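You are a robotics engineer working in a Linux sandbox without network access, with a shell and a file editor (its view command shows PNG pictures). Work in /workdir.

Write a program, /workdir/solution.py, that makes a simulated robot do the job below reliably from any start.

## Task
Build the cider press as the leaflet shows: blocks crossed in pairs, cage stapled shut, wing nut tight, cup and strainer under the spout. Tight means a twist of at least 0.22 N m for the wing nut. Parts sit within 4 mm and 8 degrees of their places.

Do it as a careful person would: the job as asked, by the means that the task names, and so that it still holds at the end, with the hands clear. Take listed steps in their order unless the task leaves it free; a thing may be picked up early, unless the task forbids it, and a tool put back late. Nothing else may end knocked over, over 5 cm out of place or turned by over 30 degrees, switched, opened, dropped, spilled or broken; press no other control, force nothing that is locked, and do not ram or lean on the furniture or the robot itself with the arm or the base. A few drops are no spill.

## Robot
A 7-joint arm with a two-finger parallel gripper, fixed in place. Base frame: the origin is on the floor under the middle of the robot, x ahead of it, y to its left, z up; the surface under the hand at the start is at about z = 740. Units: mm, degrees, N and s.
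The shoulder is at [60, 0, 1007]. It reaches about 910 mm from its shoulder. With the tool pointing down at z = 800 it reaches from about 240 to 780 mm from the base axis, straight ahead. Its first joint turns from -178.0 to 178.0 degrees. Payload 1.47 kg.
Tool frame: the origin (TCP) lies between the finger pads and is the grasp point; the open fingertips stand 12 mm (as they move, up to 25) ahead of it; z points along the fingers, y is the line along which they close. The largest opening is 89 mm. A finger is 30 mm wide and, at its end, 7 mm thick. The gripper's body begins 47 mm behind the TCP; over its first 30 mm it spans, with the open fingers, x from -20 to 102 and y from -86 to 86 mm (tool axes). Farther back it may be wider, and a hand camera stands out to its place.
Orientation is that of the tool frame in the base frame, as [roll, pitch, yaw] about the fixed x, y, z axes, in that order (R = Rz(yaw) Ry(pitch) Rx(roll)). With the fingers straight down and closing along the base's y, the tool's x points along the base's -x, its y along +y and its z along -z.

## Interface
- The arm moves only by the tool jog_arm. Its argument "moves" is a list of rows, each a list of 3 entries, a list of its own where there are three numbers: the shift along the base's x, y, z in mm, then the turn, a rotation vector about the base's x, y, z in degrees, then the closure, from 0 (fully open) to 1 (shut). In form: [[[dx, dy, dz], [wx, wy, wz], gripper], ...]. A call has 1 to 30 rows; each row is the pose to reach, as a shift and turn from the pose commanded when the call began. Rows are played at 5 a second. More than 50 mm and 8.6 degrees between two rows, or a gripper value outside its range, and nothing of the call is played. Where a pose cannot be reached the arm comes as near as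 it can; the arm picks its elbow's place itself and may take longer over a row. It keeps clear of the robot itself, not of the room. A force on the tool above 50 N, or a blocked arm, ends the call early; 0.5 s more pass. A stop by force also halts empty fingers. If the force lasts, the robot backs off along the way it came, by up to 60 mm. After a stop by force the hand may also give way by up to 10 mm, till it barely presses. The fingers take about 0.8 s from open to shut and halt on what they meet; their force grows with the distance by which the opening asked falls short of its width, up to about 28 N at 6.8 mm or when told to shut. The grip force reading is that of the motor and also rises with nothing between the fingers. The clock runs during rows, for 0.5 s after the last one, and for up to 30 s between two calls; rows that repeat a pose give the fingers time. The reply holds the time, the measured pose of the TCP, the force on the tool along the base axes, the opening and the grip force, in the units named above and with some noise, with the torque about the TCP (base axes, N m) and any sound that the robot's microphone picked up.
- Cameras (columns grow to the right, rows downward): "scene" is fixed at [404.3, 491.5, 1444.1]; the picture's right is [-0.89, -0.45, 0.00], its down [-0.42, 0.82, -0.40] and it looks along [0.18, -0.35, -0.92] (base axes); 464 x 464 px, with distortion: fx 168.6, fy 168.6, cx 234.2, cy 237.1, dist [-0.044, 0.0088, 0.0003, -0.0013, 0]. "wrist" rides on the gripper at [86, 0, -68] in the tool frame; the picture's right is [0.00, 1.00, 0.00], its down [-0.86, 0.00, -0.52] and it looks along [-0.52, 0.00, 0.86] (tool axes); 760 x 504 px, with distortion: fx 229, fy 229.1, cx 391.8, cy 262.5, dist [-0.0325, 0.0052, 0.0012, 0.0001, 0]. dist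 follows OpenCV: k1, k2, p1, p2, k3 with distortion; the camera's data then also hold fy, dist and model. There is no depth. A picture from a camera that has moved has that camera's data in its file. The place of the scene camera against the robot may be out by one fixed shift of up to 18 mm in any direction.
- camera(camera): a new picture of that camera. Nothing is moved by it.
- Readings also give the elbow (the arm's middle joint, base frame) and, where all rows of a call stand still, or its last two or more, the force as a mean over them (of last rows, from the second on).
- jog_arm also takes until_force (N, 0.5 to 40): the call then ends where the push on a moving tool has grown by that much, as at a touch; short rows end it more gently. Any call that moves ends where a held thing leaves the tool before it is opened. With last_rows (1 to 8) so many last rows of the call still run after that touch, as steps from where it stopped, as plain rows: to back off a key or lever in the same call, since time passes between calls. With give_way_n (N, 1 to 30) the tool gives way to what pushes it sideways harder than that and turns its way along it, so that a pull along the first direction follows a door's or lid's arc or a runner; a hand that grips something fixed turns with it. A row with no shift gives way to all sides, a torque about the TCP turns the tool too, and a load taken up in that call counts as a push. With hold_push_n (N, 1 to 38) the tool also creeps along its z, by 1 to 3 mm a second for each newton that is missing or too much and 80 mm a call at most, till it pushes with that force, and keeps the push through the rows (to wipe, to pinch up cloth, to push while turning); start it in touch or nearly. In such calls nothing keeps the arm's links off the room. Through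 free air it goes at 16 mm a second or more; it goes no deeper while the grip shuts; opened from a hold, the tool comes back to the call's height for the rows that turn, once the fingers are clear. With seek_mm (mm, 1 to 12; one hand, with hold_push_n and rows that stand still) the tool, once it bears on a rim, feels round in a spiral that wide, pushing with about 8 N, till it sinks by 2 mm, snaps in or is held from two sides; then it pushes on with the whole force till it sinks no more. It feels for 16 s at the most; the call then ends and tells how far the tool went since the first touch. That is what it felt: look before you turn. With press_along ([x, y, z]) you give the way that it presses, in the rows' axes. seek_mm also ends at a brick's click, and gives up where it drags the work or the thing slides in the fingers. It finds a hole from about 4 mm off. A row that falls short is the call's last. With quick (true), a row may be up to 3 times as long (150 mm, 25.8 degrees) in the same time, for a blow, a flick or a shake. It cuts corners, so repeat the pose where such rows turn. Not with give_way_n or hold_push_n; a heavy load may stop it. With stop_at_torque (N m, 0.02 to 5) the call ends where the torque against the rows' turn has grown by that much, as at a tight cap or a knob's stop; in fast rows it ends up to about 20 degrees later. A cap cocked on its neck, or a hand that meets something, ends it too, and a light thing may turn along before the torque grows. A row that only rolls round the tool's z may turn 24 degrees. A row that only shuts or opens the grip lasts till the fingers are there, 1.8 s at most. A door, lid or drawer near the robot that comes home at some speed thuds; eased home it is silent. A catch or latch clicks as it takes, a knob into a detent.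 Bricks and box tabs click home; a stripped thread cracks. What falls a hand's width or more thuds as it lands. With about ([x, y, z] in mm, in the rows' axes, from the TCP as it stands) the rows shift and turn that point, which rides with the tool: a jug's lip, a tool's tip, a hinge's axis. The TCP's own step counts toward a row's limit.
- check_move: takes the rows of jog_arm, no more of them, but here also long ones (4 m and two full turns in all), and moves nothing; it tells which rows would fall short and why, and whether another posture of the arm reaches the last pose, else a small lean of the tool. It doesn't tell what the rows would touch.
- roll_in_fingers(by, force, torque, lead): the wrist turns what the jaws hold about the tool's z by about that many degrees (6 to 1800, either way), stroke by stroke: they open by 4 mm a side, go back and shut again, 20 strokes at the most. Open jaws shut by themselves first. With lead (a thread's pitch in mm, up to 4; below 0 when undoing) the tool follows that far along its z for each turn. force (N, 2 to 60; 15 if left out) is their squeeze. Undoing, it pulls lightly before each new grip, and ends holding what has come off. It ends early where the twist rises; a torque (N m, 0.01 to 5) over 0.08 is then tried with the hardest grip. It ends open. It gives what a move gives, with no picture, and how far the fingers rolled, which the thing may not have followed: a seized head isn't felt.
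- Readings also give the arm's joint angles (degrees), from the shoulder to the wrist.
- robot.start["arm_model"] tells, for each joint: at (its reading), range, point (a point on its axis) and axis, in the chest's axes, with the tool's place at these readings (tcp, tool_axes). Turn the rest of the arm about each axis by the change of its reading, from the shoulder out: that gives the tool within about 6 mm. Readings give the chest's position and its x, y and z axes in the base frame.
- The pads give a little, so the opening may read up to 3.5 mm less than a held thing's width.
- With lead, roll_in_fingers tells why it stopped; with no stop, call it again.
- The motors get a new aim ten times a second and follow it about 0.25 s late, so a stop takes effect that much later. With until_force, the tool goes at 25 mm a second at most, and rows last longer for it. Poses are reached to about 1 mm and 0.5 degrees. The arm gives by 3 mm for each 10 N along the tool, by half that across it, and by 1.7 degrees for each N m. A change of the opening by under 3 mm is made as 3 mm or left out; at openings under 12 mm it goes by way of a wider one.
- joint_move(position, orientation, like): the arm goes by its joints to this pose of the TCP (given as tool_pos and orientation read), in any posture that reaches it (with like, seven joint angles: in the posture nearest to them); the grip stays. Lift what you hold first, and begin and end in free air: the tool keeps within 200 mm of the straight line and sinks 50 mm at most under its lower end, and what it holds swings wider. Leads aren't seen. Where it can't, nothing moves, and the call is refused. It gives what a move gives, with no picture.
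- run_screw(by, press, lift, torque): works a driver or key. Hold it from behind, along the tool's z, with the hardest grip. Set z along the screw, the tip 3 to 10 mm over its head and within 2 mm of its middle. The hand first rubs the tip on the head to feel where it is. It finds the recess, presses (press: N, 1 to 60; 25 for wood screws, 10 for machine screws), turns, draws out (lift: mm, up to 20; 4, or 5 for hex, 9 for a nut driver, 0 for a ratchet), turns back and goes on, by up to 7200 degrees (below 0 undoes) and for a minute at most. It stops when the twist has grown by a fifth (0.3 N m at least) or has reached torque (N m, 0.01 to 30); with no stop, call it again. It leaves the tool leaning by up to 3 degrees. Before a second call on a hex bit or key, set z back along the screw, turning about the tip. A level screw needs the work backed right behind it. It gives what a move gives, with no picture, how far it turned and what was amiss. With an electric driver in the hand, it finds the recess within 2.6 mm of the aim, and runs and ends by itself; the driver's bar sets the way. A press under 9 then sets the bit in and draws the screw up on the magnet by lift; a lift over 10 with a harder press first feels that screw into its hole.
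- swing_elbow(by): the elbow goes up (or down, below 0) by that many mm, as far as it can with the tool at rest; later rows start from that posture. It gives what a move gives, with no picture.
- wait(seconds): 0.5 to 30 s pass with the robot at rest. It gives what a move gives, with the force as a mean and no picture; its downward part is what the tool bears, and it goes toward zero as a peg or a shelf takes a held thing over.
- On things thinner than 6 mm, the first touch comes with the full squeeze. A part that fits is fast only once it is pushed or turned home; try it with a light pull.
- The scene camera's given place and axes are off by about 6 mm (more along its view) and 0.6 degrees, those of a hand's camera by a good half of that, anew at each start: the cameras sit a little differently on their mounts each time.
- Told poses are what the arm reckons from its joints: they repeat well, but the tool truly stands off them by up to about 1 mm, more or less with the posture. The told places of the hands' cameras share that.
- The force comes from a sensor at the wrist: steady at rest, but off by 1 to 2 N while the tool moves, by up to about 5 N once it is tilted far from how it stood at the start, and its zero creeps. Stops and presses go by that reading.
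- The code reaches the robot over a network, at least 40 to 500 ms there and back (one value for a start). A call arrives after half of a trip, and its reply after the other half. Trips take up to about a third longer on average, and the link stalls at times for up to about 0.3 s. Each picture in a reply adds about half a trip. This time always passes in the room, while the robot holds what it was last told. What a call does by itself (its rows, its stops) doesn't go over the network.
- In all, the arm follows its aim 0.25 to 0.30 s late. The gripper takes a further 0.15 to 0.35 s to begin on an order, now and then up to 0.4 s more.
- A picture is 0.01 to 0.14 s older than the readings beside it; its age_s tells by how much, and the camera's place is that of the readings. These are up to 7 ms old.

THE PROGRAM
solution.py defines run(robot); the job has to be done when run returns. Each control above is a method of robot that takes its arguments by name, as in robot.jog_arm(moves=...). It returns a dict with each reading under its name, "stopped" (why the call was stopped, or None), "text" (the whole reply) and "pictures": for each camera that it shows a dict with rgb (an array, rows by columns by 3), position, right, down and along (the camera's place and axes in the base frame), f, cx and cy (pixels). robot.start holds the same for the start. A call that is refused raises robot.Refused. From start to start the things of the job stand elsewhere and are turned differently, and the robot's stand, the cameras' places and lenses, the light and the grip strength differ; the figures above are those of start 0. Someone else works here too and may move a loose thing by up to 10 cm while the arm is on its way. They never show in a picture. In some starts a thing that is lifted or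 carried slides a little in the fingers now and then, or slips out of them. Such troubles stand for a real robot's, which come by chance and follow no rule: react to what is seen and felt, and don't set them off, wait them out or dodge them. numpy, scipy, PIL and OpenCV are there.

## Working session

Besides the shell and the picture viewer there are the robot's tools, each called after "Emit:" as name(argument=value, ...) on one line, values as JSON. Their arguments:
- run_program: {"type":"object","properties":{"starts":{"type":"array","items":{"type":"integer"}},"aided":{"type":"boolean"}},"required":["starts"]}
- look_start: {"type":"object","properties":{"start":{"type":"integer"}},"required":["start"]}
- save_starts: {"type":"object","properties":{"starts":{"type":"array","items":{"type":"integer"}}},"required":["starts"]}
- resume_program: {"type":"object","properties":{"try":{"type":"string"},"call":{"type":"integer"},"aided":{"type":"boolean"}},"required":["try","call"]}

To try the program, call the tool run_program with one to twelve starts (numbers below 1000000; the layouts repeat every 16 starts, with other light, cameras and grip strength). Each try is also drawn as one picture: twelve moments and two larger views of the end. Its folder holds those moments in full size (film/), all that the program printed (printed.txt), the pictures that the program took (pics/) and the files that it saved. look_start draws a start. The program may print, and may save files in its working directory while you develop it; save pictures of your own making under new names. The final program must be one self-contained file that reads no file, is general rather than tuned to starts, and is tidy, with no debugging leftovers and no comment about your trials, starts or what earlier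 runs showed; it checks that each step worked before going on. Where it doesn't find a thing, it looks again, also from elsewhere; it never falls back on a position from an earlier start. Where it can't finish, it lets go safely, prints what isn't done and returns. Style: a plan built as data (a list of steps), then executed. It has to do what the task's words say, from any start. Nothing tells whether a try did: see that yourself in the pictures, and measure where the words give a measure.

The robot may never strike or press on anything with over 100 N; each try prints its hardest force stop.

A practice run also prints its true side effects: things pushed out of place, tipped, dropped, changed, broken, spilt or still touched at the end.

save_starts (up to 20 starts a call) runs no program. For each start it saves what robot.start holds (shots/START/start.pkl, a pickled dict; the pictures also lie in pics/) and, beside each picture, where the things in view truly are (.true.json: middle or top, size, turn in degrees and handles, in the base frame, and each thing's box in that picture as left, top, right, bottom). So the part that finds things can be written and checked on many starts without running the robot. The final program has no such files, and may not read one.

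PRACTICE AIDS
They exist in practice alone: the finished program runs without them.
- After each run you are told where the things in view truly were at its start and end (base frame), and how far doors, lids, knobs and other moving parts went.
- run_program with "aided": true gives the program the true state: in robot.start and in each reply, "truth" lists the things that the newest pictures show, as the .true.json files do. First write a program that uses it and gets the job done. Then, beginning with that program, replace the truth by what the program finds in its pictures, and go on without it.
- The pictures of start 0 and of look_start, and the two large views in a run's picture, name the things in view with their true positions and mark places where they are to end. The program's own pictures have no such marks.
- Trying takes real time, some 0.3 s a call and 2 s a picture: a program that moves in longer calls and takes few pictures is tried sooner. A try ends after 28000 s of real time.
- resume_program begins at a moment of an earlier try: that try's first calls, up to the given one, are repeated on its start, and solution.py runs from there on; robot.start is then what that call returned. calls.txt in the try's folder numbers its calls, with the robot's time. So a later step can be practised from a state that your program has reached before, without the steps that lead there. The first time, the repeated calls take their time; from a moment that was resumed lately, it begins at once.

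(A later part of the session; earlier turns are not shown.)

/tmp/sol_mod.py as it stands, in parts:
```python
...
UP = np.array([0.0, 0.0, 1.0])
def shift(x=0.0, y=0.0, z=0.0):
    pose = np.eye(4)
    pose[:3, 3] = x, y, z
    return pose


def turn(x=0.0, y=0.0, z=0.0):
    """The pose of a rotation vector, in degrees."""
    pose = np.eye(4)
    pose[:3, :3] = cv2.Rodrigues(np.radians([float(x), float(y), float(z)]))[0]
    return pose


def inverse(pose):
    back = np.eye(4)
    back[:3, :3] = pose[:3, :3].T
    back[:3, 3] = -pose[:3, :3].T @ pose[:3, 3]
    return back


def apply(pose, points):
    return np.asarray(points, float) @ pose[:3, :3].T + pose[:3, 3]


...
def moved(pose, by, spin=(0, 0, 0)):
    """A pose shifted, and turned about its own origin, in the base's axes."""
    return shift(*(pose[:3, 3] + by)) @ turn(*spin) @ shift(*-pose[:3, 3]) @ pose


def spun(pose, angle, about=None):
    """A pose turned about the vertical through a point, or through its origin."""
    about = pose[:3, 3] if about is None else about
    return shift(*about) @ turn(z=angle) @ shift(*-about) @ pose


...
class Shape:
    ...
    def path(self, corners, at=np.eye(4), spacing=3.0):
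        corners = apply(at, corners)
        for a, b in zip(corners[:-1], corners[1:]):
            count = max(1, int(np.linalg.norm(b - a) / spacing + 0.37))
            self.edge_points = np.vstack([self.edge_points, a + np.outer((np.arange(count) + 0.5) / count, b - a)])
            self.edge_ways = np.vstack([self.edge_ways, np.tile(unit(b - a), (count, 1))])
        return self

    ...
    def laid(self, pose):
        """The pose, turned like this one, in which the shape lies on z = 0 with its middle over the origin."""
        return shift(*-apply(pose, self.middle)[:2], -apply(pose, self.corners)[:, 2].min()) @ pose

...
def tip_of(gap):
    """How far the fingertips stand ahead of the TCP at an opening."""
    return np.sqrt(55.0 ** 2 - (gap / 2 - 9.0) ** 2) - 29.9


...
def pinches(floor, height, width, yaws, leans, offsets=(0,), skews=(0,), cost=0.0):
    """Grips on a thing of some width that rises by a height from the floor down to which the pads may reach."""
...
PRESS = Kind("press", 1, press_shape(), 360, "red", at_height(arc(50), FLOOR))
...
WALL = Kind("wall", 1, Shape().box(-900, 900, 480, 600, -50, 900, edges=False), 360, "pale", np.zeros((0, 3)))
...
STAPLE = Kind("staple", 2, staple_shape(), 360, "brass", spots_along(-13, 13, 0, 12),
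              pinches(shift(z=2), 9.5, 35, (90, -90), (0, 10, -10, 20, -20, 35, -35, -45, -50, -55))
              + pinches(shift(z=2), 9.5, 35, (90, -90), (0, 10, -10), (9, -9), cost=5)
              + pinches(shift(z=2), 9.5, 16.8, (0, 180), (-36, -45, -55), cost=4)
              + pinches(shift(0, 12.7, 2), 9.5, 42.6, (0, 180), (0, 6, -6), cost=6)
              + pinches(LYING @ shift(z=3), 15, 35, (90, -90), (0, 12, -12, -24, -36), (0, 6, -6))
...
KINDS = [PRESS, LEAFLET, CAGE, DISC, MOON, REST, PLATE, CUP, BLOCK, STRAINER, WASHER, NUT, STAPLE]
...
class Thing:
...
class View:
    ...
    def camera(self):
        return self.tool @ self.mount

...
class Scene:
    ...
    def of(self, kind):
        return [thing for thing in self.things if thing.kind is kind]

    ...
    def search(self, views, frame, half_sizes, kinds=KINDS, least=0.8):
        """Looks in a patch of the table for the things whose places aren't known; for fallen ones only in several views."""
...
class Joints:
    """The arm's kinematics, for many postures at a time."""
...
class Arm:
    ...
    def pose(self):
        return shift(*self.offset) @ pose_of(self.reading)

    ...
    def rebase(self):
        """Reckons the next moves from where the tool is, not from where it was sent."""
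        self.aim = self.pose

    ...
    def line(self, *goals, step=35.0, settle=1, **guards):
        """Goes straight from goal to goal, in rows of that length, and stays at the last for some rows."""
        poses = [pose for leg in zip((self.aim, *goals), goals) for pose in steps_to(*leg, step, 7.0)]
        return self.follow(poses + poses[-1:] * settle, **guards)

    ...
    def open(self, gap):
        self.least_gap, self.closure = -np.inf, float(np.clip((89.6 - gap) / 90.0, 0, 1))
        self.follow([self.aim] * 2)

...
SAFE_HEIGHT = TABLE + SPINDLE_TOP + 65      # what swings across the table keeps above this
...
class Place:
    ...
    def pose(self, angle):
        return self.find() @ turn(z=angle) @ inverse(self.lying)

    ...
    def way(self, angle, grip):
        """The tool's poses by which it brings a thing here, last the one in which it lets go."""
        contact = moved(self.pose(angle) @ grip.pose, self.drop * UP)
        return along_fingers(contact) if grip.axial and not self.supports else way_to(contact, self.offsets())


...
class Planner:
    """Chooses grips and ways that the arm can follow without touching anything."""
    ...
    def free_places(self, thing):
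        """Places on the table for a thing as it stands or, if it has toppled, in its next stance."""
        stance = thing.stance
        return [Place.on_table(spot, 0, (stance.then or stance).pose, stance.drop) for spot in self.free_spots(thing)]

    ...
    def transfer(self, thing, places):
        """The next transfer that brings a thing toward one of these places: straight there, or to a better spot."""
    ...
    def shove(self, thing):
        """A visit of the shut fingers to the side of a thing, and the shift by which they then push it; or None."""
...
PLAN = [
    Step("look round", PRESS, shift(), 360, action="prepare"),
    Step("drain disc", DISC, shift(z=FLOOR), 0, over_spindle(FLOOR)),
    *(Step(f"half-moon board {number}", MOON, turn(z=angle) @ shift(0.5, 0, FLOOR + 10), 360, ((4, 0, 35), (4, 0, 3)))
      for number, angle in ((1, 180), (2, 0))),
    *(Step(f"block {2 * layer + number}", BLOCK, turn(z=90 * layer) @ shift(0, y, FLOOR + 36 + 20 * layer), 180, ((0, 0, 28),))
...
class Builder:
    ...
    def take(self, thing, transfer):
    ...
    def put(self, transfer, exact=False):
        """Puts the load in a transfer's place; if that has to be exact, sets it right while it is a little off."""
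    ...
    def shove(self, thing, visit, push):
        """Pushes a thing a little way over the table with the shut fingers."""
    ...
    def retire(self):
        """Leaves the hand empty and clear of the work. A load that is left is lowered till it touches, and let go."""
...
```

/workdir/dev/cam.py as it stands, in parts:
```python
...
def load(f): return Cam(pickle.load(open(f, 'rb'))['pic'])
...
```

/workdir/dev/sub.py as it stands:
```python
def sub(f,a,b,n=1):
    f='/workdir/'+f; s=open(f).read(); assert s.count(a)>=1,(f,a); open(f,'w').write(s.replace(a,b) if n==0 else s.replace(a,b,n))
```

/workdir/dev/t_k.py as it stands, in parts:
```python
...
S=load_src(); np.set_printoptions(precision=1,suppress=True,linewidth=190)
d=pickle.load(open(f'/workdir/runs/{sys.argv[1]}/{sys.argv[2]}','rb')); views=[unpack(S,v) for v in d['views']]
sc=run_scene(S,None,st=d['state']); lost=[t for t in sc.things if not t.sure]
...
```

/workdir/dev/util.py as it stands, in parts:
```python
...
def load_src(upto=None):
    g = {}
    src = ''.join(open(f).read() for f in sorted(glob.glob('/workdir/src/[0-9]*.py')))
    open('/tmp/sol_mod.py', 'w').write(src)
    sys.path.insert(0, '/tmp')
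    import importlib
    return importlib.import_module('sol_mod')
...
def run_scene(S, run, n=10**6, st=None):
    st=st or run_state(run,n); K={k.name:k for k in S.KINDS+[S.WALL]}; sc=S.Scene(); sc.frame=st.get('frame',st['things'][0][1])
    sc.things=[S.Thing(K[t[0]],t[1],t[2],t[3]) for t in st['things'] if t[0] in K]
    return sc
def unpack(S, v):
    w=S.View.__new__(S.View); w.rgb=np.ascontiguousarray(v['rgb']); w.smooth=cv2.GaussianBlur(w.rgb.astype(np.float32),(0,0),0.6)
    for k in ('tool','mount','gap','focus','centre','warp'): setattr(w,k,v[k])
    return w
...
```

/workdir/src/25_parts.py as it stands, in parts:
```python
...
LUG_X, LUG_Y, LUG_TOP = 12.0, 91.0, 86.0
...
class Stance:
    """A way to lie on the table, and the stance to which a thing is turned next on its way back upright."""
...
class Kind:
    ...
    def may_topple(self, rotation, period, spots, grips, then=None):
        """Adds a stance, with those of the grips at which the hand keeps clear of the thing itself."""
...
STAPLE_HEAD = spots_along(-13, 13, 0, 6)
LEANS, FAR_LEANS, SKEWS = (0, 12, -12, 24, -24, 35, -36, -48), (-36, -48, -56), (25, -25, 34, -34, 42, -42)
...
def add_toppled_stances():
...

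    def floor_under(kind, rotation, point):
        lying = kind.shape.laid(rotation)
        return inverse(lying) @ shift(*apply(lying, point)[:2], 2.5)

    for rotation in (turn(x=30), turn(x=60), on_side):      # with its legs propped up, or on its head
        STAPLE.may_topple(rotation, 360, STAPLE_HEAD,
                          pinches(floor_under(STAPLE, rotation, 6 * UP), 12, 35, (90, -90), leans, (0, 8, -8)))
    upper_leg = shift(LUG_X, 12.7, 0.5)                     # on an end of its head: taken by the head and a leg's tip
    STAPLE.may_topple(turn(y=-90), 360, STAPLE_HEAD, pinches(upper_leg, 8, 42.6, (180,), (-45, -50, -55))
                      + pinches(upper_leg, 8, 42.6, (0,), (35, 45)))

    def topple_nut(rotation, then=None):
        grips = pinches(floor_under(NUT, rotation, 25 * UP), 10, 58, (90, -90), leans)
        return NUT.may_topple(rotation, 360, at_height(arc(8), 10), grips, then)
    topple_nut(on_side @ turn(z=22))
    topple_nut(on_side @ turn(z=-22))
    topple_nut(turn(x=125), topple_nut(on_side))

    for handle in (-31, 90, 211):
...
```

```bash
cd /workdir; ls dev/exp* dev/res* 2>/dev/null; cat dev/exp_unwind.py; cat dev/build.sh; grep -c REFUSED runs/027_start63/log.txt; grep REFUSED runs/027_start63/log.txt | head -5 | cut -c1-100; sed -n '520,534p' runs/027_start63/calls.txt | cut -c1-120; cat src/40_arm.py
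```

```text
dev/exp_drop.py
dev/exp_hop.py
dev/exp_refuse.py
dev/exp_shove.py
dev/exp_unwind.py
dev/exp_unwind2.py
def _run(robot):
    print(list(robot.start), list(robot.start.get('pictures', {})))
    st = dict(robot.start); st['pictures'] = {c: robot.camera(camera=c)['pictures'][c] for c in ('wrist', 'scene')}
    robot.start = st
    b = Builder(robot); _B[0] = b
    global VERBOSE; VERBOSE = True
    b.arm.closure = 1.0
    L('q', b.arm.angles, b.arm.pose[:3, 3], b.arm.turned_over)
    _sw = b.arm.swing
    def sw(p, q=None):
        r = _sw(p, q); L(' swing', r, p[:3, 3], q, '->', b.arm.angles); return r
    b.arm.swing = sw
    b.travel(b.over(-30, 450, 0))
    print(open('log.txt').read())
#!/bin/bash
# usage: dev/build.sh [extra files appended]
cd /workdir; cat src/[0-9]*.py "$@" > solution.py; python3 -m py_compile solution.py && wc -l solution.py
0
520 1175.5 s joint_move
521 1178.0 s jog_arm
522 1180.1 s jog_arm
523 1184.0 s jog_arm
524 1184.4 s camera
525 1187.7 s jog_arm
526 1189.9 s jog_arm
527 1191.7 s jog_arm
528 1196.3 s jog_arm
529 1198.2 s jog_arm
530 1200.5 s jog_arm
531 1202.3 s joint_move
532 1202.7 s camera
533 1204.7 s joint_move
534 1205.0 s camera


# ------------------------------------------------------------------- the arm

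class Setback(Exception):
    """A try went wrong in a way that another try may mend."""


class Slip(Setback):
    """What the fingers held has left them."""


def pose_of(reading):
    pose = shift(*reading["tool_pos"])
    pose[:3, :3] = Rotation.from_euler("xyz", reading["orientation"], degrees=True).as_matrix()
    return pose


class Joints:
    """The arm's kinematics, for many postures at a time."""

    def __init__(self, start):
        model = start["arm_model"]
        chest = shift(*start["chest position"])
        chest[:3, :3] = Rotation.from_matrix(np.array(start["chest axes"], float).T).as_matrix()
        self.at, self.limits = np.array(model["at"], float), np.array(model["range"], float)
        self.points, self.axes = apply(chest, model["point"]), unit(np.array(model["axis"]) @ chest[:3, :3].T)
        self.tool = shift(*model["tcp"])
        self.tool[:3, :3] = Rotation.from_matrix(np.array(model["tool_axes"], float).T).as_matrix()
        self.tool = chest @ self.tool
        self.shoulder = self.points[0]

    def forward(self, angles):
        """The tool's poses, and a point on and the direction of each joint's axis."""
        chain = np.tile(np.eye(4), (len(angles), 1, 1))
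        points, axes = np.zeros((2, len(angles), 7, 3))
        for joint, (point, axis) in enumerate(zip(self.points, self.axes)):
            points[:, joint] = chain[:, :3, :3] @ point + chain[:, :3, 3]
            axes[:, joint] = chain[:, :3, :3] @ axis
            link = np.tile(np.eye(4), (len(angles), 1, 1))
            link[:, :3, :3] = Rotation.from_rotvec(np.outer(angles[:, joint] - self.at[joint], axis),
                                                   degrees=True).as_matrix()
            link[:, :3, 3] = point - link[:, :3, :3] @ point
            chain = chain @ link
        return chain @ self.tool, points, axes

    def solve(self, poses, near=None):
        """Postures for these poses, with the elbow up or near given ones, and which of them reach."""
        poses = np.asarray(poses)
        out = poses[:, :3, 3] - self.shoulder
        heading = np.degrees(np.arctan2(out[:, 1], out[:, 0]))
        angles = np.tile([0.0, 15, 0, 100, 0, 65, 0], (len(poses), 1))
        angles[:, 0] = heading
        angles[:, 6] = wrap(heading - np.degrees(np.arctan2(-poses[:, 0, 1], poses[:, 1, 1])) - 180)
        if near is not None:
            angles = np.array(near, float)
        low, high = self.limits[:, 0] + 4, self.limits[:, 1] - 4
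        low[3], low[6], high[6] = 34.0, -400.0, 400.0
        freedom = np.array([1, 1, 0.04, 1, 1, 1, 1])
        for _ in range(30):
            tools, points, axes = self.forward(angles)
            spin = Rotation.from_matrix(poses[:, :3, :3] @ tools[:, :3, :3].transpose(0, 2, 1)).as_rotvec()
            miss = np.c_[poses[:, :3, 3] - tools[:, :3, 3], 300 * spin]
            if np.abs(miss).max() < 0.05:
                break
            rates = np.concatenate([np.cross(axes, tools[:, None, :3, 3] - points), 300 * axes], 2) * freedom[:, None]
            pull = np.linalg.solve(rates.transpose(0, 2, 1) @ rates + 30 * np.eye(6), miss[..., None])
            step = np.degrees((rates @ pull)[..., 0]) * freedom
            angles = np.clip(angles + step * np.minimum(1, 25 / (np.abs(step).max(1, keepdims=True) + 1e-9)), low, high)
        if near is None:
            angles[:, 6] = wrap(angles[:, 6])
        return angles, (np.abs(miss).max(1) < 0.6) & (np.abs(angles[:, 6]) < self.limits[6, 1] - 10)

    @staticmethod
    def strain(angles):
        """How awkward postures are: stretched, folded, the elbow far back, the wrist far round or nearly straight."""
        def beyond(value, limit, scale):
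            return (np.maximum(value - limit, 0) / scale) ** 2
        return (beyond(-angles[:, 3], -50, 10) + beyond(angles[:, 3], 160, 8) + beyond(np.abs(angles[:, 6]), 110, 40)
                + beyond(np.abs(angles[:, 4]), 35, 30) + beyond(np.abs(angles[:, 2]), 3, 10)
                + beyond(-angles[:, 1], 34, 3) * (angles[:, 0] < -12))

    def links(self, angles, swaying=False):
        """Points along forearm and wrist; the links lie within 55 mm of them.

        In a long run of rows the elbow sways, and the straighter the wrist, the farther it then goes round the tool.
        """
        _, points, axes = self.forward(angles)
        elbow, wrist, flange, tool = points[:, 3], points[:, 5], points[:, 6], axes[:, 6]
        behind, stray = wrist - 200 * axes[:, 4], np.interp(np.abs(angles[:, 5:6]), (20, 35, 60), (155, 50, 20))
        forearm = [*np.linspace(elbow, behind, 3), *np.linspace(behind, wrist, 5)[1:],
                   *(point + side * axes[:, 3] for point in np.linspace(elbow, behind, 4) for side in (-45, 45))]
        spine = [flange - 50 * tool, flange - 110 * tool]
        for share in np.linspace(-1, 1, 7) if swaying else (0,):
            sway = Rotation.from_rotvec(share * 35 * unit(wrist - self.shoulder), degrees=True)
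            spin = Rotation.from_rotvec(share * stray * tool, degrees=True)
            middle, aside = flange + spin.apply(wrist - flange), 30 * spin.apply(axes[:, 5])
            spine += [wrist + sway.apply(point - wrist) for point in forearm]
            spine += [middle + aside, middle - aside, middle + (behind - wrist) / 3]
        return np.stack(spine, 1)


class Arm:
    """Moves the robot and takes the hand camera's pictures. Its poses are those that agree with the camera's data."""

    def __init__(self, robot):
        self.robot, self.reading, self.joints = robot, robot.start, Joints(robot.start)
        self.closure, self.aim = 0.0, pose_of(robot.start)
        self.mount = self.told_mount = inverse(self.aim) @ told_camera(robot.start["pictures"]["wrist"])
        self.offset = np.zeros(3)       # from the tool's place as it is read to that by the last picture's data
        self.sightings = []             # the tool's axes and that offset, picture by picture
        self.least_gap = -np.inf        # while the fingers hold something they stay wider than this

    @property
    def pose(self):
        return shift(*self.offset) @ pose_of(self.reading)

    @property
    def gap(self):
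        return self.reading["finger_gap"]

    @property
    def angles(self):
        return np.array(self.reading["joint angles"], float)

    @property
    def turned_over(self):
        """Whether the shoulder or the wrist has gone over to its other way of reaching a pose."""
        return abs(self.angles[2]) > 80 or abs(self.angles[4]) > 115

    @property
    def twist(self):
        """The torque against a clockwise turn of the tool, seen from above."""
        return self.reading["torque"][2]

    def view_of(self, picture):
        tool = told_camera(picture) @ inverse(self.told_mount)
        self.offset = tool[:3, 3] - self.reading["tool_pos"]
        self.sightings.append((tool[:3, :3], self.offset))
        return View(picture, tool, self.mount, self.gap)

    def look(self):
        return self.view_of(self.robot.camera(camera="wrist")["pictures"]["wrist"])

    def centre_tool(self, views):
        """Counts the part of the offset that turns with the tool as a part of the camera's place on it."""
        rows = np.vstack([np.c_[axes, np.eye(3)] for axes, _ in self.sightings] + [0.5 * np.eye(6)[2]])
        error = np.linalg.lstsq(rows, np.append([offset for _, offset in self.sightings], 0), rcond=None)[0][:3]
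        self.mount, self.told_mount = shift(*error) @ self.mount, shift(*error) @ self.told_mount
        self.offset, self.sightings = self.offset - self.pose[:3, :3] @ error, []
        for view in views:
            view.tool, view.mount = view.tool @ shift(*-error), self.mount

    def rebase(self):
        """Reckons the next moves from where the tool is, not from where it was sent."""
        self.aim = self.pose

    def arrived(self, reading, goal):
        """Takes in the reply to a move, and tells whether the tool is at its goal."""
        self.reading = reading
        there = not reading["stopped"] and apart(goal, self.pose)[0] < 8
        self.aim = goal if there else self.pose
        if self.gap < self.least_gap:
            self.least_gap = -np.inf
            raise Slip("it slipped out of the fingers")
        return there

    def follow(self, poses, **guards):
        """Plays poses as rows. Tells whether all of them were played."""
        for first in range(0, len(poses), 30):
            batch = poses[first:first + 30]
            rows = [[*(part.tolist() for part in between(self.aim, pose)), self.closure] for pose in batch]
            if not self.arrived(self.robot.jog_arm(moves=rows, **guards), batch[-1]):
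                return False
        return True

    def line(self, *goals, step=35.0, settle=1, **guards):
        """Goes straight from goal to goal, in rows of that length, and stays at the last for some rows."""
        poses = [pose for leg in zip((self.aim, *goals), goals) for pose in steps_to(*leg, step, 7.0)]
        return self.follow(poses + poses[-1:] * settle, **guards)

    def roll(self, angle, step, rise=0.0, **guards):
        """Turns the upright tool about itself, in rows of that angle. Tells whether all of them were played."""
        count = int(np.ceil(abs(angle) / step))
        return self.follow([moved(self.aim, rise * share * UP, angle * share * UP)
                            for share in np.arange(1, count + 1) / count], **guards)

    def swing(self, pose, angles=None):
        """Goes to a pose by the joints. Tells whether it got there."""
        angles = self.joints.solve([pose])[0][0] if angles is None else angles
        orientation = Rotation.from_matrix(pose[:3, :3]).as_euler("xyz", degrees=True)
        try:
            reading = self.robot.joint_move(position=(pose[:3, 3] - self.offset).tolist(),
                                            orientation=orientation.tolist(), like=angles.tolist())
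        except self.robot.Refused:
            return False
        return self.arrived(reading, pose)

    def raise_elbow(self):
        """Brings the elbow back up if it has wandered to one side."""
        if abs(self.angles[2]) > 12:
            with suppress(self.robot.Refused):
                self.arrived(self.robot.swing_elbow(by=60), self.aim)

    def open(self, gap):
        self.least_gap, self.closure = -np.inf, float(np.clip((89.6 - gap) / 90.0, 0, 1))
        self.follow([self.aim] * 2)

    def shut(self, width):
        """Shuts the jaws, and tells whether they hold something of that width."""
        self.closure = 1.0
        self.follow([self.aim] * 3)
        holding = width - 5 < self.gap < width + 4
        self.least_gap = max(self.gap - 6, self.gap / 2) if holding else -np.inf
        return holding
```

```bash
cd /workdir; cat > dev/mkresume.py <<'E'
# usage: mkresume.py run kfile 'first step' ['last step'] -> dev/exp_resume.py
import sys, pickle, base64
d=pickle.load(open(f'/workdir/runs/{sys.argv[1]}/{sys.argv[2]}','rb')); st=d.get('state',d)
plain=dict(things=[(n,p.tolist(),bool(s),bool(b)) for n,p,s,b in st['things']],**{k:st[k].tolist() for k in ('mount','told','frame','offset')})
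open('/workdir/dev/exp_resume.py','w').write('''
_ST = %r
def _run(robot):
    st = dict(robot.start); st['pictures'] = {c: robot.camera(camera=c)['pictures'][c] for c in ('wrist', 'scene')}
    robot.start = st
    b = Builder(robot); _B[0] = b
    K = {k.name: k for k in KINDS + [WALL]}
    b.scene.frame = np.array(_ST['frame'])
    b.scene.things += [Thing(K[n], np.array(p), s, bu, fallen=not s, falls=int(not s)) for n, p, s, bu in _ST['things']]
    b.press = b.scene.of(PRESS)[0]
    b.arm.mount, b.arm.told_mount, b.arm.offset = (np.array(_ST[k]) for k in ('mount', 'told', 'offset'))
    b.arm.closure = 1.0 if b.arm.gap < 2 else (89.6 - b.arm.gap) / 90
    b.arm.rebase()
    b.arm.line(moved(b.arm.pose, max(SAFE_HEIGHT + 40 - b.arm.pose[2, 3], 1) * UP))
    names = [s.name for s in PLAN]
    left = list(dropwhile(b.do, PLAN[names.index(%r):names.index(%r) + 1]))
    b.retire()
    print('left', [s.name for s in left])
''' % (plain, sys.argv[3], sys.argv[-1]))
E
python3 dev/mkresume.py 027_start63 k536_fall.pkl 'staple 2' 'staple 2'; bash dev/build.sh dev/log.py dev/exp_resume.py
cat > dev/t_onend.py <<'E'
import sys; sys.path.insert(0,'/workdir/dev')
from util import *
S=load_src(); np.set_printoptions(precision=1,suppress=True,linewidth=190)
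st=S.STAPLE.stances[4]; print(len(st.grips),st.pose)
for g in st.grips:
    p=st.pose@g.pose; print('tool z',p[:3,2],'tcp',p[:3,3],'flat',g.pose[:3,2],g.pose[:3,3], 'tip in tool', S.apply(S.inverse(g.pose),(12,34,6)), S.tip_of(42.6))
start=pickle.load(open('/workdir/shots/15/start.pkl','rb'))
for run,k in (('027_start63','k536_fall.pkl'),('027_start47','k341_fall.pkl')):
    d=pickle.load(open(f'/workdir/runs/{run}/{k}','rb')); views=[unpack(S,v) for v in d['views']]
    sc=run_scene(S,None,st=d['state']); t=[t for t in sc.things if not t.sure][0]; t.fallen=True
    sc.search(views,d['frame'],d['half'],[S.STAPLE])
    pl=S.Planner(S.Joints(start),sc,start['pictures']['scene']['position'])
    base=t.pose
    for a in range(0,360,45):
        t.pose=S.spun(base,a,t.middle)
        t0=time.time(); tr=pl.transfer(t,pl.free_places(t))
        print(run,a,t.middle,tr and (round(tr.cost,1),tr.take.way[-1][:3,2],tr.put.way[-1][:3,3],'up',tr.place.pose(0)[2,:3]), None if tr else (pl.shove(t) or [0,None])[1],'%.0fs'%(time.time()-t0))
E
python3 dev/t_onend.py
```

```text
2371 solution.py
5 [[  0.    0.   -1.    6. ]
 [  0.    1.    0.  -12.8]
 [  1.    0.    0.   17.5]
 [  0.    0.    0.    1. ]]
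tool z [ 0.7  0.  -0.7] tcp [-21.9  -0.1  35.7] flat [-0.7  0.  -0.7] [18.2 12.7 27.9] tip in tool [-11.1  21.3  19.8] 23.70699581211393
tool z [ 0.6  0.  -0.8] tcp [-21.2  -0.1  37. ] flat [-0.8  0.  -0.6] [19.5 12.7 27.2] tip in tool [-11.4  21.3  19.4] 23.70699581211393
tool z [ 0.6  0.  -0.8] tcp [-20.4  -0.1  38.4] flat [-0.8  0.  -0.6] [20.9 12.7 26.4] tip in tool [-11.6  21.3  18.9] 23.70699581211393
tool z [ 0.8 -0.  -0.6] tcp [-22.5  -0.1  32.8] flat [-0.6 -0.  -0.8] [15.3 12.7 28.5] tip in tool [ 10.2 -21.3  20.3] 23.70699581211393
tool z [ 0.7 -0.  -0.7] tcp [-21.9  -0.1  35.7] flat [-0.7 -0.  -0.7] [18.2 12.7 27.9] tip in tool [ 11.1 -21.3  19.8] 23.70699581211393
027_start63 0 [695.2 137.8 757.6] None [-65.   37.5   0. ] 2s
027_start63 45 [695.2 137.8 757.6] None [-65.   37.5   0. ] 2s
027_start63 90 [695.2 137.8 757.6] None [-65.   37.5   0. ] 3s
027_start63 135 [695.2 137.8 757.6] (np.float64(2.0), array([ 0.2, -0.8, -0.6]), array([504.4, 392.6, 770.1]), 'up', array([0., 0., 1.])) None 1s
027_start63 180 [695.2 137.8 757.6] (np.float64(6.7), array([ 0.7, -0.4, -0.6]), array([504.4, 392.6, 770.1]), 'up', array([0., 0., 1.])) None 3s
027_start63 225 [695.2 137.8 757.6] None [-65.   37.5   0. ] 3s
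027_start63 270 [695.2 137.8 757.6] None [-65.   37.5   0. ] 3s
027_start63 315 [695.2 137.8 757.6] (np.float64(5.0), array([-0.2,  0.6, -0.8]), array([554. , 285.4, 768.8]), 'up', array([0., 0., 1.])) None 2s
027_start47 0 [ 725.9 -121.5  757.6] None [ 0. 75.  0.] 4s
027_start47 45 [ 725.9 -121.5  757.6] None [ 0. 75.  0.] 4s
027_start47 90 [ 725.9 -121.5  757.6] None [ 0. 75.  0.] 3s
027_start47 135 [ 725.9 -121.5  757.6] None [ 0. 75.  0.] 3s
027_start47 180 [ 725.9 -121.5  757.6] None [ 0. 75.  0.] 4s
027_start47 225 [ 725.9 -121.5  757.6] None [ 0. 75.  0.] 4s
027_start47 270 [ 725.9 -121.5  757.6] None [ 0. 75.  0.] 3s
027_start47 315 [ 725.9 -121.5  757.6] None [ 0. 75.  0.] 3s
```

```bash
cd /workdir; cat > /tmp/e.py <<'E'
import sys; sys.path.insert(0,'/workdir/dev')
from sub import sub
sub('src/25_parts.py','''    upper_leg = shift(LUG_X, 12.7, 0.5)                     # on an end of its head: taken by the head and a leg's tip
    STAPLE.may_topple(turn(y=-90), 360, STAPLE_HEAD, pinches(upper_leg, 8, 42.6, (180,), (-45, -50, -55))
                      + pinches(upper_leg, 8, 42.6, (0,), (35, 45)))
''','''    rotation = turn(y=-90)      # on an end of its head: it is let go aslant, and settles on its side
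    aslant = Stance(STAPLE.shape.laid(turn(y=-55)), 360, STAPLE_HEAD, [])
    floor = floor_under(STAPLE, rotation, (0, 12.7, 6)) @ shift(z=12)
    STAPLE.may_topple(rotation, 360, STAPLE_HEAD, pinches(floor, 26, 42.6, (0, 180), LEANS), aslant)
''')
E
python3 /tmp/e.py; python3 dev/t_onend.py
```

```text
16 [[  0.    0.   -1.    6. ]
 [  0.    1.    0.  -12.8]
 [  1.    0.    0.   17.5]
 [  0.    0.    0.    1. ]]
tool z [ 0. -0. -1.] tcp [ 0.  -0.1 38.2] flat [-1. -0. -0.] [20.7 12.7  6. ] tip in tool [  0.  -21.3   8.7] 23.70699581211393
tool z [-0.2 -0.  -1. ] tcp [ 1.8 -0.1 40.8] flat [-1.  -0.   0.2] [23.3 12.7  4.2] tip in tool [  0.5 -21.3  11.4] 23.70699581211393
tool z [ 0.2 -0.  -1. ] tcp [-1.8 -0.1 40.8] flat [-1.  -0.  -0.2] [23.3 12.7  7.8] tip in tool [ -0.5 -21.3  11.4] 23.70699581211393
tool z [-0.4 -0.  -0.9] tcp [ 3.7 -0.1 42.3] flat [-0.9 -0.   0.4] [24.8 12.7  2.3] tip in tool [  1.8 -21.3  13.2] 23.70699581211393
tool z [ 0.4 -0.  -0.9] tcp [-3.7 -0.1 42.3] flat [-0.9 -0.  -0.4] [24.8 12.7  9.7] tip in tool [ -1.8 -21.3  13.2] 23.70699581211393
tool z [-0.6 -0.  -0.8] tcp [ 5.  -0.1 42.5] flat [-0.8 -0.   0.6] [25.  12.7  1. ] tip in tool [  3.4 -21.3  13.5] 23.70699581211393
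tool z [ 0.6 -0.  -0.8] tcp [-5.1 -0.1 42.5] flat [-0.8 -0.  -0.6] [25.  12.7 11.1] tip in tool [ -3.5 -21.3  13.5] 23.70699581211393
tool z [ 0.7 -0.  -0.7] tcp [-5.4 -0.1 41.5] flat [-0.7 -0.  -0.7] [24.  12.7 11.4] tip in tool [ -5.3 -21.3  12. ] 23.70699581211393
tool z [ 0.  0. -1.] tcp [ 0.  -0.1 38.2] flat [-1.  0. -0.] [20.7 12.7  6. ] tip in tool [ 0.  21.3  8.7] 23.70699581211393
tool z [ 0.2  0.  -1. ] tcp [-1.8 -0.1 40.8] flat [-1.   0.  -0.2] [23.3 12.7  7.8] tip in tool [ 0.5 21.3 11.4] 23.70699581211393
tool z [-0.2  0.  -1. ] tcp [ 1.8 -0.1 40.8] flat [-1.   0.   0.2] [23.3 12.7  4.2] tip in tool [-0.5 21.3 11.4] 23.70699581211393
tool z [ 0.4  0.  -0.9] tcp [-3.7 -0.1 42.3] flat [-0.9  0.  -0.4] [24.8 12.7  9.7] tip in tool [ 1.8 21.3 13.2] 23.70699581211393
tool z [-0.4  0.  -0.9] tcp [ 3.7 -0.1 42.3] flat [-0.9  0.   0.4] [24.8 12.7  2.3] tip in tool [-1.8 21.3 13.2] 23.70699581211393
tool z [ 0.6  0.  -0.8] tcp [-5.  -0.1 42.5] flat [-0.8  0.  -0.6] [25.  12.7 11. ] tip in tool [ 3.4 21.3 13.5] 23.70699581211393
tool z [-0.6  0.  -0.8] tcp [ 5.1 -0.1 42.5] flat [-0.8  0.   0.6] [25.  12.7  0.9] tip in tool [-3.5 21.3 13.5] 23.70699581211393
tool z [-0.7  0.  -0.7] tcp [ 5.4 -0.1 41.5] flat [-0.7  0.   0.7] [24.  12.7  0.6] tip in tool [-5.3 21.3 12. ] 23.70699581211393
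027_start63 0 [695.2 137.8 757.6] (np.float64(0.2), array([ 0., -0., -1.]), array([560.6, 289.2, 775.5]), 'up', array([0.8, 0. , 0.6])) None 1s
027_start63 45 [695.2 137.8 757.6] (np.float64(0.2), array([ 0., -0., -1.]), array([560.6, 289.2, 775.5]), 'up', array([0.8, 0. , 0.6])) None 1s
027_start63 90 [695.2 137.8 757.6] (np.float64(0.2), array([ 0.,  0., -1.]), array([560.6, 289.2, 775.5]), 'up', array([0.8, 0. , 0.6])) None 1s
027_start63 135 [695.2 137.8 757.6] (np.float64(0.1), array([ 0.,  0., -1.]), array([506.1, 389.7, 775.5]), 'up', array([0.8, 0. , 0.6])) None 1s
027_start63 180 [695.2 137.8 757.6] (np.float64(0.1), array([-0.,  0., -1.]), array([506.1, 389.7, 775.5]), 'up', array([0.8, 0. , 0.6])) None 0s
027_start63 225 [695.2 137.8 757.6] (np.float64(0.1), array([-0.,  0., -1.]), array([506.1, 389.7, 775.5]), 'up', array([0.8, 0. , 0.6])) None 0s
027_start63 270 [695.2 137.8 757.6] (np.float64(0.1), array([-0., -0., -1.]), array([506.1, 389.7, 775.5]), 'up', array([0.8, 0. , 0.6])) None 0s
027_start63 315 [695.2 137.8 757.6] (np.float64(0.1), array([-0., -0., -1.]), array([506.1, 389.7, 775.5]), 'up', array([0.8, 0. , 0.6])) None 1s
027_start47 0 [ 725.9 -121.5  757.6] None [ 0. 75.  0.] 4s
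027_start47 45 [ 725.9 -121.5  757.6] None [ 0. 75.  0.] 4s
027_start47 90 [ 725.9 -121.5  757.6] None [ 0. 75.  0.] 5s
027_start47 135 [ 725.9 -121.5  757.6] (np.float64(0.7), array([-0., -0., -1.]), array([416.6, 289.2, 775.5]), 'up', array([0.8, 0. , 0.6])) None 1s
027_start47 180 [ 725.9 -121.5  757.6] None [ 0. 75.  0.] 4s
027_start47 225 [ 725.9 -121.5  757.6] None [ 0. 75.  0.] 5s
027_start47 270 [ 725.9 -121.5  757.6] None [ 0. 75.  0.] 6s
027_start47 315 [ 725.9 -121.5  757.6] (np.float64(0.7), array([ 0.,  0., -1.]), array([500. , 254.2, 775.5]), 'up', array([0.8, 0. , 0.6])) None 1s
```

```bash
cd /workdir; bash dev/build.sh dev/log.py dev/exp_resume.py
```

```text
2372 solution.py
```

Emit:
resume_program(try="027_start63", call=528)

```text
start 63: the program ran to its end; ended at 1380 s after 78 calls; force stops 0; side effects: none; picture: runs/028_start63/film.png
truly, at the start (base frame, mm): drain disc middle [462.0, 191.0, 752.0], turned 109.0 degrees; half-moon board middle [469.0, 365.0, 753.0], turned 116.0 degrees; half-moon board middle [611.0, 278.0, 753.0], turned 168.0 degrees; press block middle [362.0, 405.0, 750.0], turned -92.0 degrees; press block middle [410.0, 514.0, 750.0], turned -144.0 degrees; press block middle [298.0, 527.0, 750.0], turned 96.0 degrees; press block middle [524.0, 519.0, 750.0], turned -120.0 degrees; press block middle [639.0, 422.0, 750.0], turned -96.0 degrees; press block middle [726.0, 457.0, 750.0], turned -21.0 degrees; cage half middle [726.0, 40.0, 787.0], turned 173.0 degrees; cage half middle [600.0, -272.0, 787.0], turned -90.0 degrees; cage staple middle [459.0, -556.0, 746.0], turned 62.0 degrees; cage staple middle [673.0, -168.0, 746.0], turned -134.0 degrees; red pressure plate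 middle [508.0, -388.0, 749.0], turned -65.0 degrees; thrust washer middle [461.0, -489.0, 750.0], turned -106.0 degrees; juice cup middle [371.0, -188.0, 767.0], turned 123.0 degrees
truly, at the end (base frame, mm): drain disc middle [510.0, -10.0, 856.0], turned 52.0 degrees; half-moon board middle [510.0, 25.0, 867.0], turned 90.0 degrees; half-moon board middle [512.0, -44.0, 867.0], turned -90.0 degrees; press block middle [539.0, -9.0, 890.0], turned 89.0 degrees; press block middle [512.0, 19.0, 910.0], turned -179.0 degrees; press block middle [510.0, -38.0, 910.0], turned 180.0 degrees; press block middle [483.0, -10.0, 930.0], turned -90.0 degrees; press block middle [537.0, -9.0, 930.0], turned -90.0 degrees; cage half middle [510.0, -52.0, 891.0], turned -90.0 degrees; cage half middle [510.0, 31.0, 891.0], turned 90.0 degrees; cage staple middle [419.0, -9.0, 926.0], turned -89.0 degrees; cage staple middle [601.0, -9.0, 926.0], turned -89.0 degrees; red pressure plate middle [508.0, -388.0, 749.0], turned -65.0 degrees; thrust washer middle [461.0, -489.0, 750.0], turned -106.0 degrees; juice cup middle [371.0, -188.0, 767.0], turned 123.0 degrees; juice strainer middle [384.0, -399.0, 748.0], turned -146.0 degrees
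left []
```

```bash
cd /workdir; grep -E 'STEP|take|SETBACK|LOSE|found|room|SHOVE|placed|stopped|gap' runs/028_start63/log.txt | cut -c1-150 | head -30; cat runs/02[127]_*/log.txt | grep -o 'heard: .*' | sort | uniq -c; grep -h 'wring' runs/027_*/log.txt | cut -c1-60
```

```text
[3] STEP staple 2 t=1200 real=1712
[10]   found staple [695.1 137.8 757.7] stance 4 up [10.  0.  0.] 
[10]  take staple [695.7 151.9 757.7] 124 lean 0 -> -35 skew 0 w 42.6 cost 0.2 RELAY
[14]    jog_arm {'until_force': 10} [694.4 138.6 845.5] F [ 0.4  0.1 -0.5] gap 63.5 
[16]    jog_arm {'until_force': 8} [694.3 139.6 778.2] F [ 0.3 -0.1 -0.1] gap 63.5 
[18]   gap 42.9 of 42.6
[21]    jog_arm {'until_force': 10} [526.4 269.5 830.6] F [ 1.1  0.6 -1.6] gap 42.9 
[24]    jog_arm {'until_force': 8} [560.6 288.5 774.7] F [ 1.   0.2 -1.2] gap 42.9 
[26]  LOSE staple [528.1 268.6 830.4] t=1261
[27]   placed off [-32.1 -35.1 -13.1] [ 70.3  18.8 135.1]
[34]   found staple [558.4 289.9 746.2] stance 0 up [ 0. -0. 10.] 
[38]   found staple [558.5 289.6 746.2] stance 0 up [ 0. -0. 10.] 
[38]  take staple [551.9 300.5 740.2] -149 lean -55 -> 35 skew 0 w 35 cost 4.5 
[42]    jog_arm {'until_force': 10} [546.2 308.2 812.7] F [ 0.6 -0.6  0. ] gap 56.6 
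[44]    jog_arm {'until_force': 8} [548.2 307.8 768.5] F [ 1.  -0.5 -0.4] gap 56.6 
[46]   gap 36.1 of 35
[51]    jog_arm {'until_force': 10} [ 633.  -418.5  828.5] F [ 0.6 -0.2 -0.3] gap 36.1 
[54]    jog_arm {'until_force': 8} [ 632.  -420.5  804.3] F [ 1.1 -0.3 -1.3] gap 36.1 
[58]   placed off [-0.7 -0.3 -0.5] [-0.  -0.  -0.2]
[58]  take staple [ 660.4 -421.8  781.3] 91 lean -12 -> -12 skew 0 w 35 cost 0.2 
[62]    jog_arm {'until_force': 10} [ 645.5 -421.4  838.8] F [ 0.5  0.3 -0.4] gap 57.4 
[64]    jog_arm {'until_force': 8} [ 645.6 -419.4  802.1] F [ 0.   0.3 -0.5] gap 57.4 
[66]   gap 36.1 of 35
[69]    swing_elbow {'by': 60} [ 409.5   -9.3 1013.4] F [ 0.7  0.3 -0.9] gap 36.1 
[71]    jog_arm {'until_force': 10} [409.3  -9.7 997.6] F [ 0.4  0.1 -1.6] gap 36.1 
[74]    jog_arm {'until_force': 8} [409.5  -9.  960. ] F [ 0.7  0.  -0.8] gap 36.1 
[78]   placed off [ 0.2  1.1 -0. ] [-0.   0.   0.9]
      2 heard: thud
[644]   wring True idle 0.01 twist 0.43
[719]   wring True idle 0.04 twist 0.44
[606]   wring False idle 0.00 twist 0.37
[616]   wring True idle 0.00 twist 0.45
[624]   wring True idle 0.01 twist 0.48
[579]   wring True idle 0.01 twist 0.43
[534]   wring True idle 0.01 twist 0.43
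[586]   wring True idle -0.00 twist 0.41
[525]   wring True idle 0.00 twist 0.41
[610]   wring True idle 0.01 twist 0.44
[588]   wring True idle 0.00 twist 0.44
```

```bash
cd /workdir; cat src/10_geometry.py; awk 'length>120 {print FILENAME": "FNR": "length}' src/*.py
```

```text
from contextlib import suppress
from copy import copy
from dataclasses import dataclass, field, replace
from functools import cached_property, lru_cache
from itertools import cycle, dropwhile, islice, product
from operator import itemgetter

import cv2
import numpy as np
from scipy import fft, linalg
from scipy.spatial import ConvexHull
from scipy.spatial.transform import Rotation

# ------------------------------------------------------------------ geometry

UP = np.array([0.0, 0.0, 1.0])


def shift(x=0.0, y=0.0, z=0.0):
    pose = np.eye(4)
    pose[:3, 3] = x, y, z
    return pose


def turn(x=0.0, y=0.0, z=0.0):
    """The pose of a rotation vector, in degrees."""
    pose = np.eye(4)
    pose[:3, :3] = cv2.Rodrigues(np.radians([float(x), float(y), float(z)]))[0]
    return pose


def inverse(pose):
    back = np.eye(4)
    back[:3, :3] = pose[:3, :3].T
    back[:3, 3] = -pose[:3, :3].T @ pose[:3, 3]
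    return back


def apply(pose, points):
    return np.asarray(points, float) @ pose[:3, :3].T + pose[:3, 3]


def unit(vectors):
    return vectors / np.maximum(np.linalg.norm(vectors, axis=-1, keepdims=True), 1e-9)


def wrap(degrees):
    return (degrees + 180.0) % 360.0 - 180.0


def yaw_of(pose):
    return np.degrees(np.arctan2(pose[1, 0], pose[0, 0]))


def between(start, end):
    """Shift and rotation vector, in the base's axes, from one pose to another."""
    spin = Rotation.from_matrix(end[:3, :3] @ start[:3, :3].T).as_rotvec(degrees=True)
    return end[:3, 3] - start[:3, 3], spin


def apart(start, end):
    """Distance and angle between two poses."""
    return tuple(np.linalg.norm(part) for part in between(start, end))


def moved(pose, by, spin=(0, 0, 0)):
    """A pose shifted, and turned about its own origin, in the base's axes."""
    return shift(*(pose[:3, 3] + by)) @ turn(*spin) @ shift(*-pose[:3, 3]) @ pose


def spun(pose, angle, about=None):
    """A pose turned about the vertical through a point, or through its origin."""
    about = pose[:3, 3] if about is None else about
    return shift(*about) @ turn(z=angle) @ shift(*-about) @ pose


def level(pose):
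    """A pose at the same place and with the same heading, but level."""
    return shift(*pose[:3, 3]) @ turn(z=yaw_of(pose))


def steps_to(start, end, length, angle):
    """Poses along the straight way, the end included, no more than that length and angle apart."""
    by, spin = between(start, end)
    count = max(1, int(np.ceil(max(np.linalg.norm(by) / length, np.linalg.norm(spin) / angle))))
    return [moved(start, by * share, spin * share) for share in np.arange(1, count + 1) / count]


def arc(radius, first=0.0, last=360.0, count=25):
    angles = np.radians(np.linspace(first, last, count))
    return radius * np.c_[np.cos(angles), np.sin(angles)]


def at_height(outline, z):
    return np.c_[outline, np.full(len(outline), float(z))]


def skin(corners, spacing):
    """Points all over the surface of a convex solid."""
    points = []
    for a, b, c in corners[ConvexHull(corners).simplices]:
        count = int(max(np.linalg.norm([b - a, c - a, c - b], axis=1)) / (spacing / 2)) + 1
        points += [a + (i * (b - a) + j * (c - a)) / count for i in range(count + 1) for j in range(count + 1 - i)]
    points = np.vstack([corners, points])
    thinned = np.unique(np.floor(points / spacing), axis=0, return_index=True)[1]
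    return np.vstack([corners, points[thinned]])


class Shape:
    """A rigid thing: convex solids, which hide and obstruct, and the edges that a picture shows."""

    def __init__(self, gleams=False):
        self.gleams, self.hulls, self.rounds = gleams, [], []
        self.edge_points, self.edge_ways = np.zeros((0, 3)), np.zeros((0, 3))
        self.planes, self.first_plane = np.zeros((0, 4)), []

    def solid(self, corners, at=np.eye(4)):
        corners = apply(at, corners)
        faces = ConvexHull(corners).equations
        faces = faces[np.unique(faces.round(3) + 0.0, axis=0, return_index=True)[1]]
        self.hulls.append(corners)
        self.first_plane.append(len(self.planes))
        self.planes = np.vstack([self.planes, faces])
        self.corners = np.vstack(self.hulls)
        self.middle, self.half = (self.corners.min(0) + self.corners.max(0)) / 2, np.ptp(self.corners, axis=0) / 2
        self.radius = np.linalg.norm(self.corners - self.middle, axis=1).max()
        return self

    def path(self, corners, at=np.eye(4), spacing=3.0):
        corners = apply(at, corners)
        for a, b in zip(corners[:-1], corners[1:]):
            count = max(1, int(np.linalg.norm(b - a) / spacing + 0.37))
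            self.edge_points = np.vstack([self.edge_points, a + np.outer((np.arange(count) + 0.5) / count, b - a)])
            self.edge_ways = np.vstack([self.edge_ways, np.tile(unit(b - a), (count, 1))])
        return self

    def circle(self, radius, z, at=np.eye(4), first=0.0, last=360.0):
        count = max(16, int(np.radians(last - first) * radius / 3.0))
        rim = at_height(arc(radius, first, last, 2 * count + 1)[1::2], z)
        self.edge_points = np.vstack([self.edge_points, apply(at, rim)])
        self.edge_ways = np.vstack([self.edge_ways, unit(np.cross(UP, rim)) @ at[:3, :3].T])
        return self

    def prism(self, outline, z0, z1, at=np.eye(4), edges=True):
        low, high = at_height(outline, z0), at_height(outline, z1)
        if edges:
            for corners in [np.vstack([low, low[:1]]), np.vstack([high, high[:1]]), *zip(low, high)]:
                self.path(corners, at)
        return self.solid(np.vstack([low, high]), at)

    def box(self, x0, x1, y0, y1, z0, z1, at=np.eye(4), edges=True):
        return self.prism([(x0, y0), (x1, y0), (x1, y1), (x0, y1)], z0, z1, at, edges)

    def drum(self, radius, z0, z1, at=np.eye(4), rims=True, sides=True):
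        if rims:
            self.circle(radius, z0, at).circle(radius, z1, at)
        if sides and z1 - z0 > 6:
            self.rod(*apply(at, np.outer((z0 + 1.3, z1 - 1.3), UP)), radius, radius)
        return self.prism(arc(radius, count=13 if radius < 10 else 25)[:-1], z0, z1, at, edges=False)

    def rod(self, a, b, radius_a, radius_b, spacing=2.6, faces=np.zeros((0, 3))):
        """The outline of a round surface from a to b, all round or only between faces with these normals."""
        count = max(2, int(np.linalg.norm(b - a) / spacing))
        shares = (np.arange(count)[:, None] + 0.5) / count
        self.rounds.append((a + shares * (b - a), unit(b - a), radius_a + shares * (radius_b - radius_a), faces))
        return self

    def rounded_box(self, half_sizes, radius, at):
        signs = np.array(list(product((-1, 1), repeat=3)))
        inner = apply(at, signs * (np.array(half_sizes) - radius))
        for a, b in zip(*np.nonzero(np.triu(signs @ signs.T == 1))):
            self.rod(inner[a], inner[b], radius, radius, 1.8, (at[:3, :3] * signs[a]).T[signs[a] == signs[b]])
        ball = radius * unit(np.array(list(product((-1, 0, 1), repeat=3)), float))
        return self.solid((inner[:, None] + ball @ at[:3, :3].T).reshape(-1, 3))

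    @cached_property
    def skin(self):
        return np.vstack([skin(hull, 9.0) for hull in self.hulls])

    def laid(self, pose):
        """The pose, turned like this one, in which the shape lies on z = 0 with its middle over the origin."""
        return shift(*-apply(pose, self.middle)[:2], -apply(pose, self.corners)[:, 2].min()) @ pose

    def edges(self, eye):
        """Points on the edges and outlines that an eye there may see, and their directions."""
        points, ways = [self.edge_points], [self.edge_ways]
        for line, axis, radii, faces in self.rounds:
            toward = eye - line[0] - axis * ((eye - line[0]) @ axis)
            sine = radii.mean() / max(np.linalg.norm(toward), 1e-6)
            for side in (-1, 1) if sine < 0.8 else ():
                out = sine * unit(toward) + side * np.sqrt(1 - sine ** 2) * np.cross(axis, unit(toward))
                if (faces @ out > -0.01).all():
                    points.append(line + radii * out)
                    ways.append(np.tile(unit(points[-1][-1] - points[-1][0]), (len(line), 1)))
        return np.vstack(points), np.vstack(ways)

    def distance(self, points):
        """How far, at least, each point lies outside."""
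        heights = points @ self.planes[:, :3].T + self.planes[:, 3]
        return np.maximum.reduceat(heights, self.first_plane, axis=1).min(1)

    def hides(self, eye, points, grow=-0.35):
        """Which points the solids, grown by that much, hide from the eye."""
        start = points @ self.planes[:, :3].T + self.planes[:, 3] - grow
        rate = unit(eye - points) @ self.planes[:, :3].T
        cross = -start / np.where(np.abs(rate) < 1e-9, 1e-9, rate)
        entering = rate <= -1e-9
        enter = np.maximum.reduceat(np.where(entering, cross, 0.0), self.first_plane, axis=1)
        leave = np.minimum.reduceat(np.where(entering, np.inf, cross), self.first_plane, axis=1)
        leave = np.minimum(leave, np.linalg.norm(eye - points, axis=1)[:, None])
        return (leave > np.maximum(enter, 0.0) + 0.05).any(1)


def clearance(points, bodies, far=20.0):
    """How near points come to these (shape, pose) bodies; far, if they keep farther off than that."""
    least = far
    for shape, pose in bodies:
        local = apply(inverse(pose), points)
        local = local[(np.abs(local - shape.middle) < shape.half + least).all(1)]
        if len(local):
            least = min(least, shape.distance(local).min())
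    return least
src/25_parts.py: 17: 122
src/25_parts.py: 130: 121
src/25_parts.py: 147: 122
src/30_vision.py: 171: 121
src/30_vision.py: 178: 121
src/30_vision.py: 196: 127
src/30_vision.py: 202: 121
src/30_vision.py: 222: 121
src/30_vision.py: 287: 126
src/35_scene.py: 37: 123
src/35_scene.py: 64: 121
src/35_scene.py: 79: 123
src/35_scene.py: 84: 124
src/50_plan.py: 197: 123
src/50_plan.py: 199: 125
src/50_plan.py: 222: 125
src/50_plan.py: 348: 121
src/50_plan.py: 354: 124
src/50_plan.py: 375: 122
src/50_plan.py: 389: 121
src/55_steps.py: 25: 127
src/55_steps.py: 27: 125
src/60_build.py: 30: 122
src/60_build.py: 160: 123
src/60_build.py: 180: 121
src/60_build.py: 194: 124
src/60_build.py: 209: 122
src/60_build.py: 409: 126
src/60_build.py: 425: 126
src/60_build.py: 492: 121
src/60_build.py: 497: 125
```

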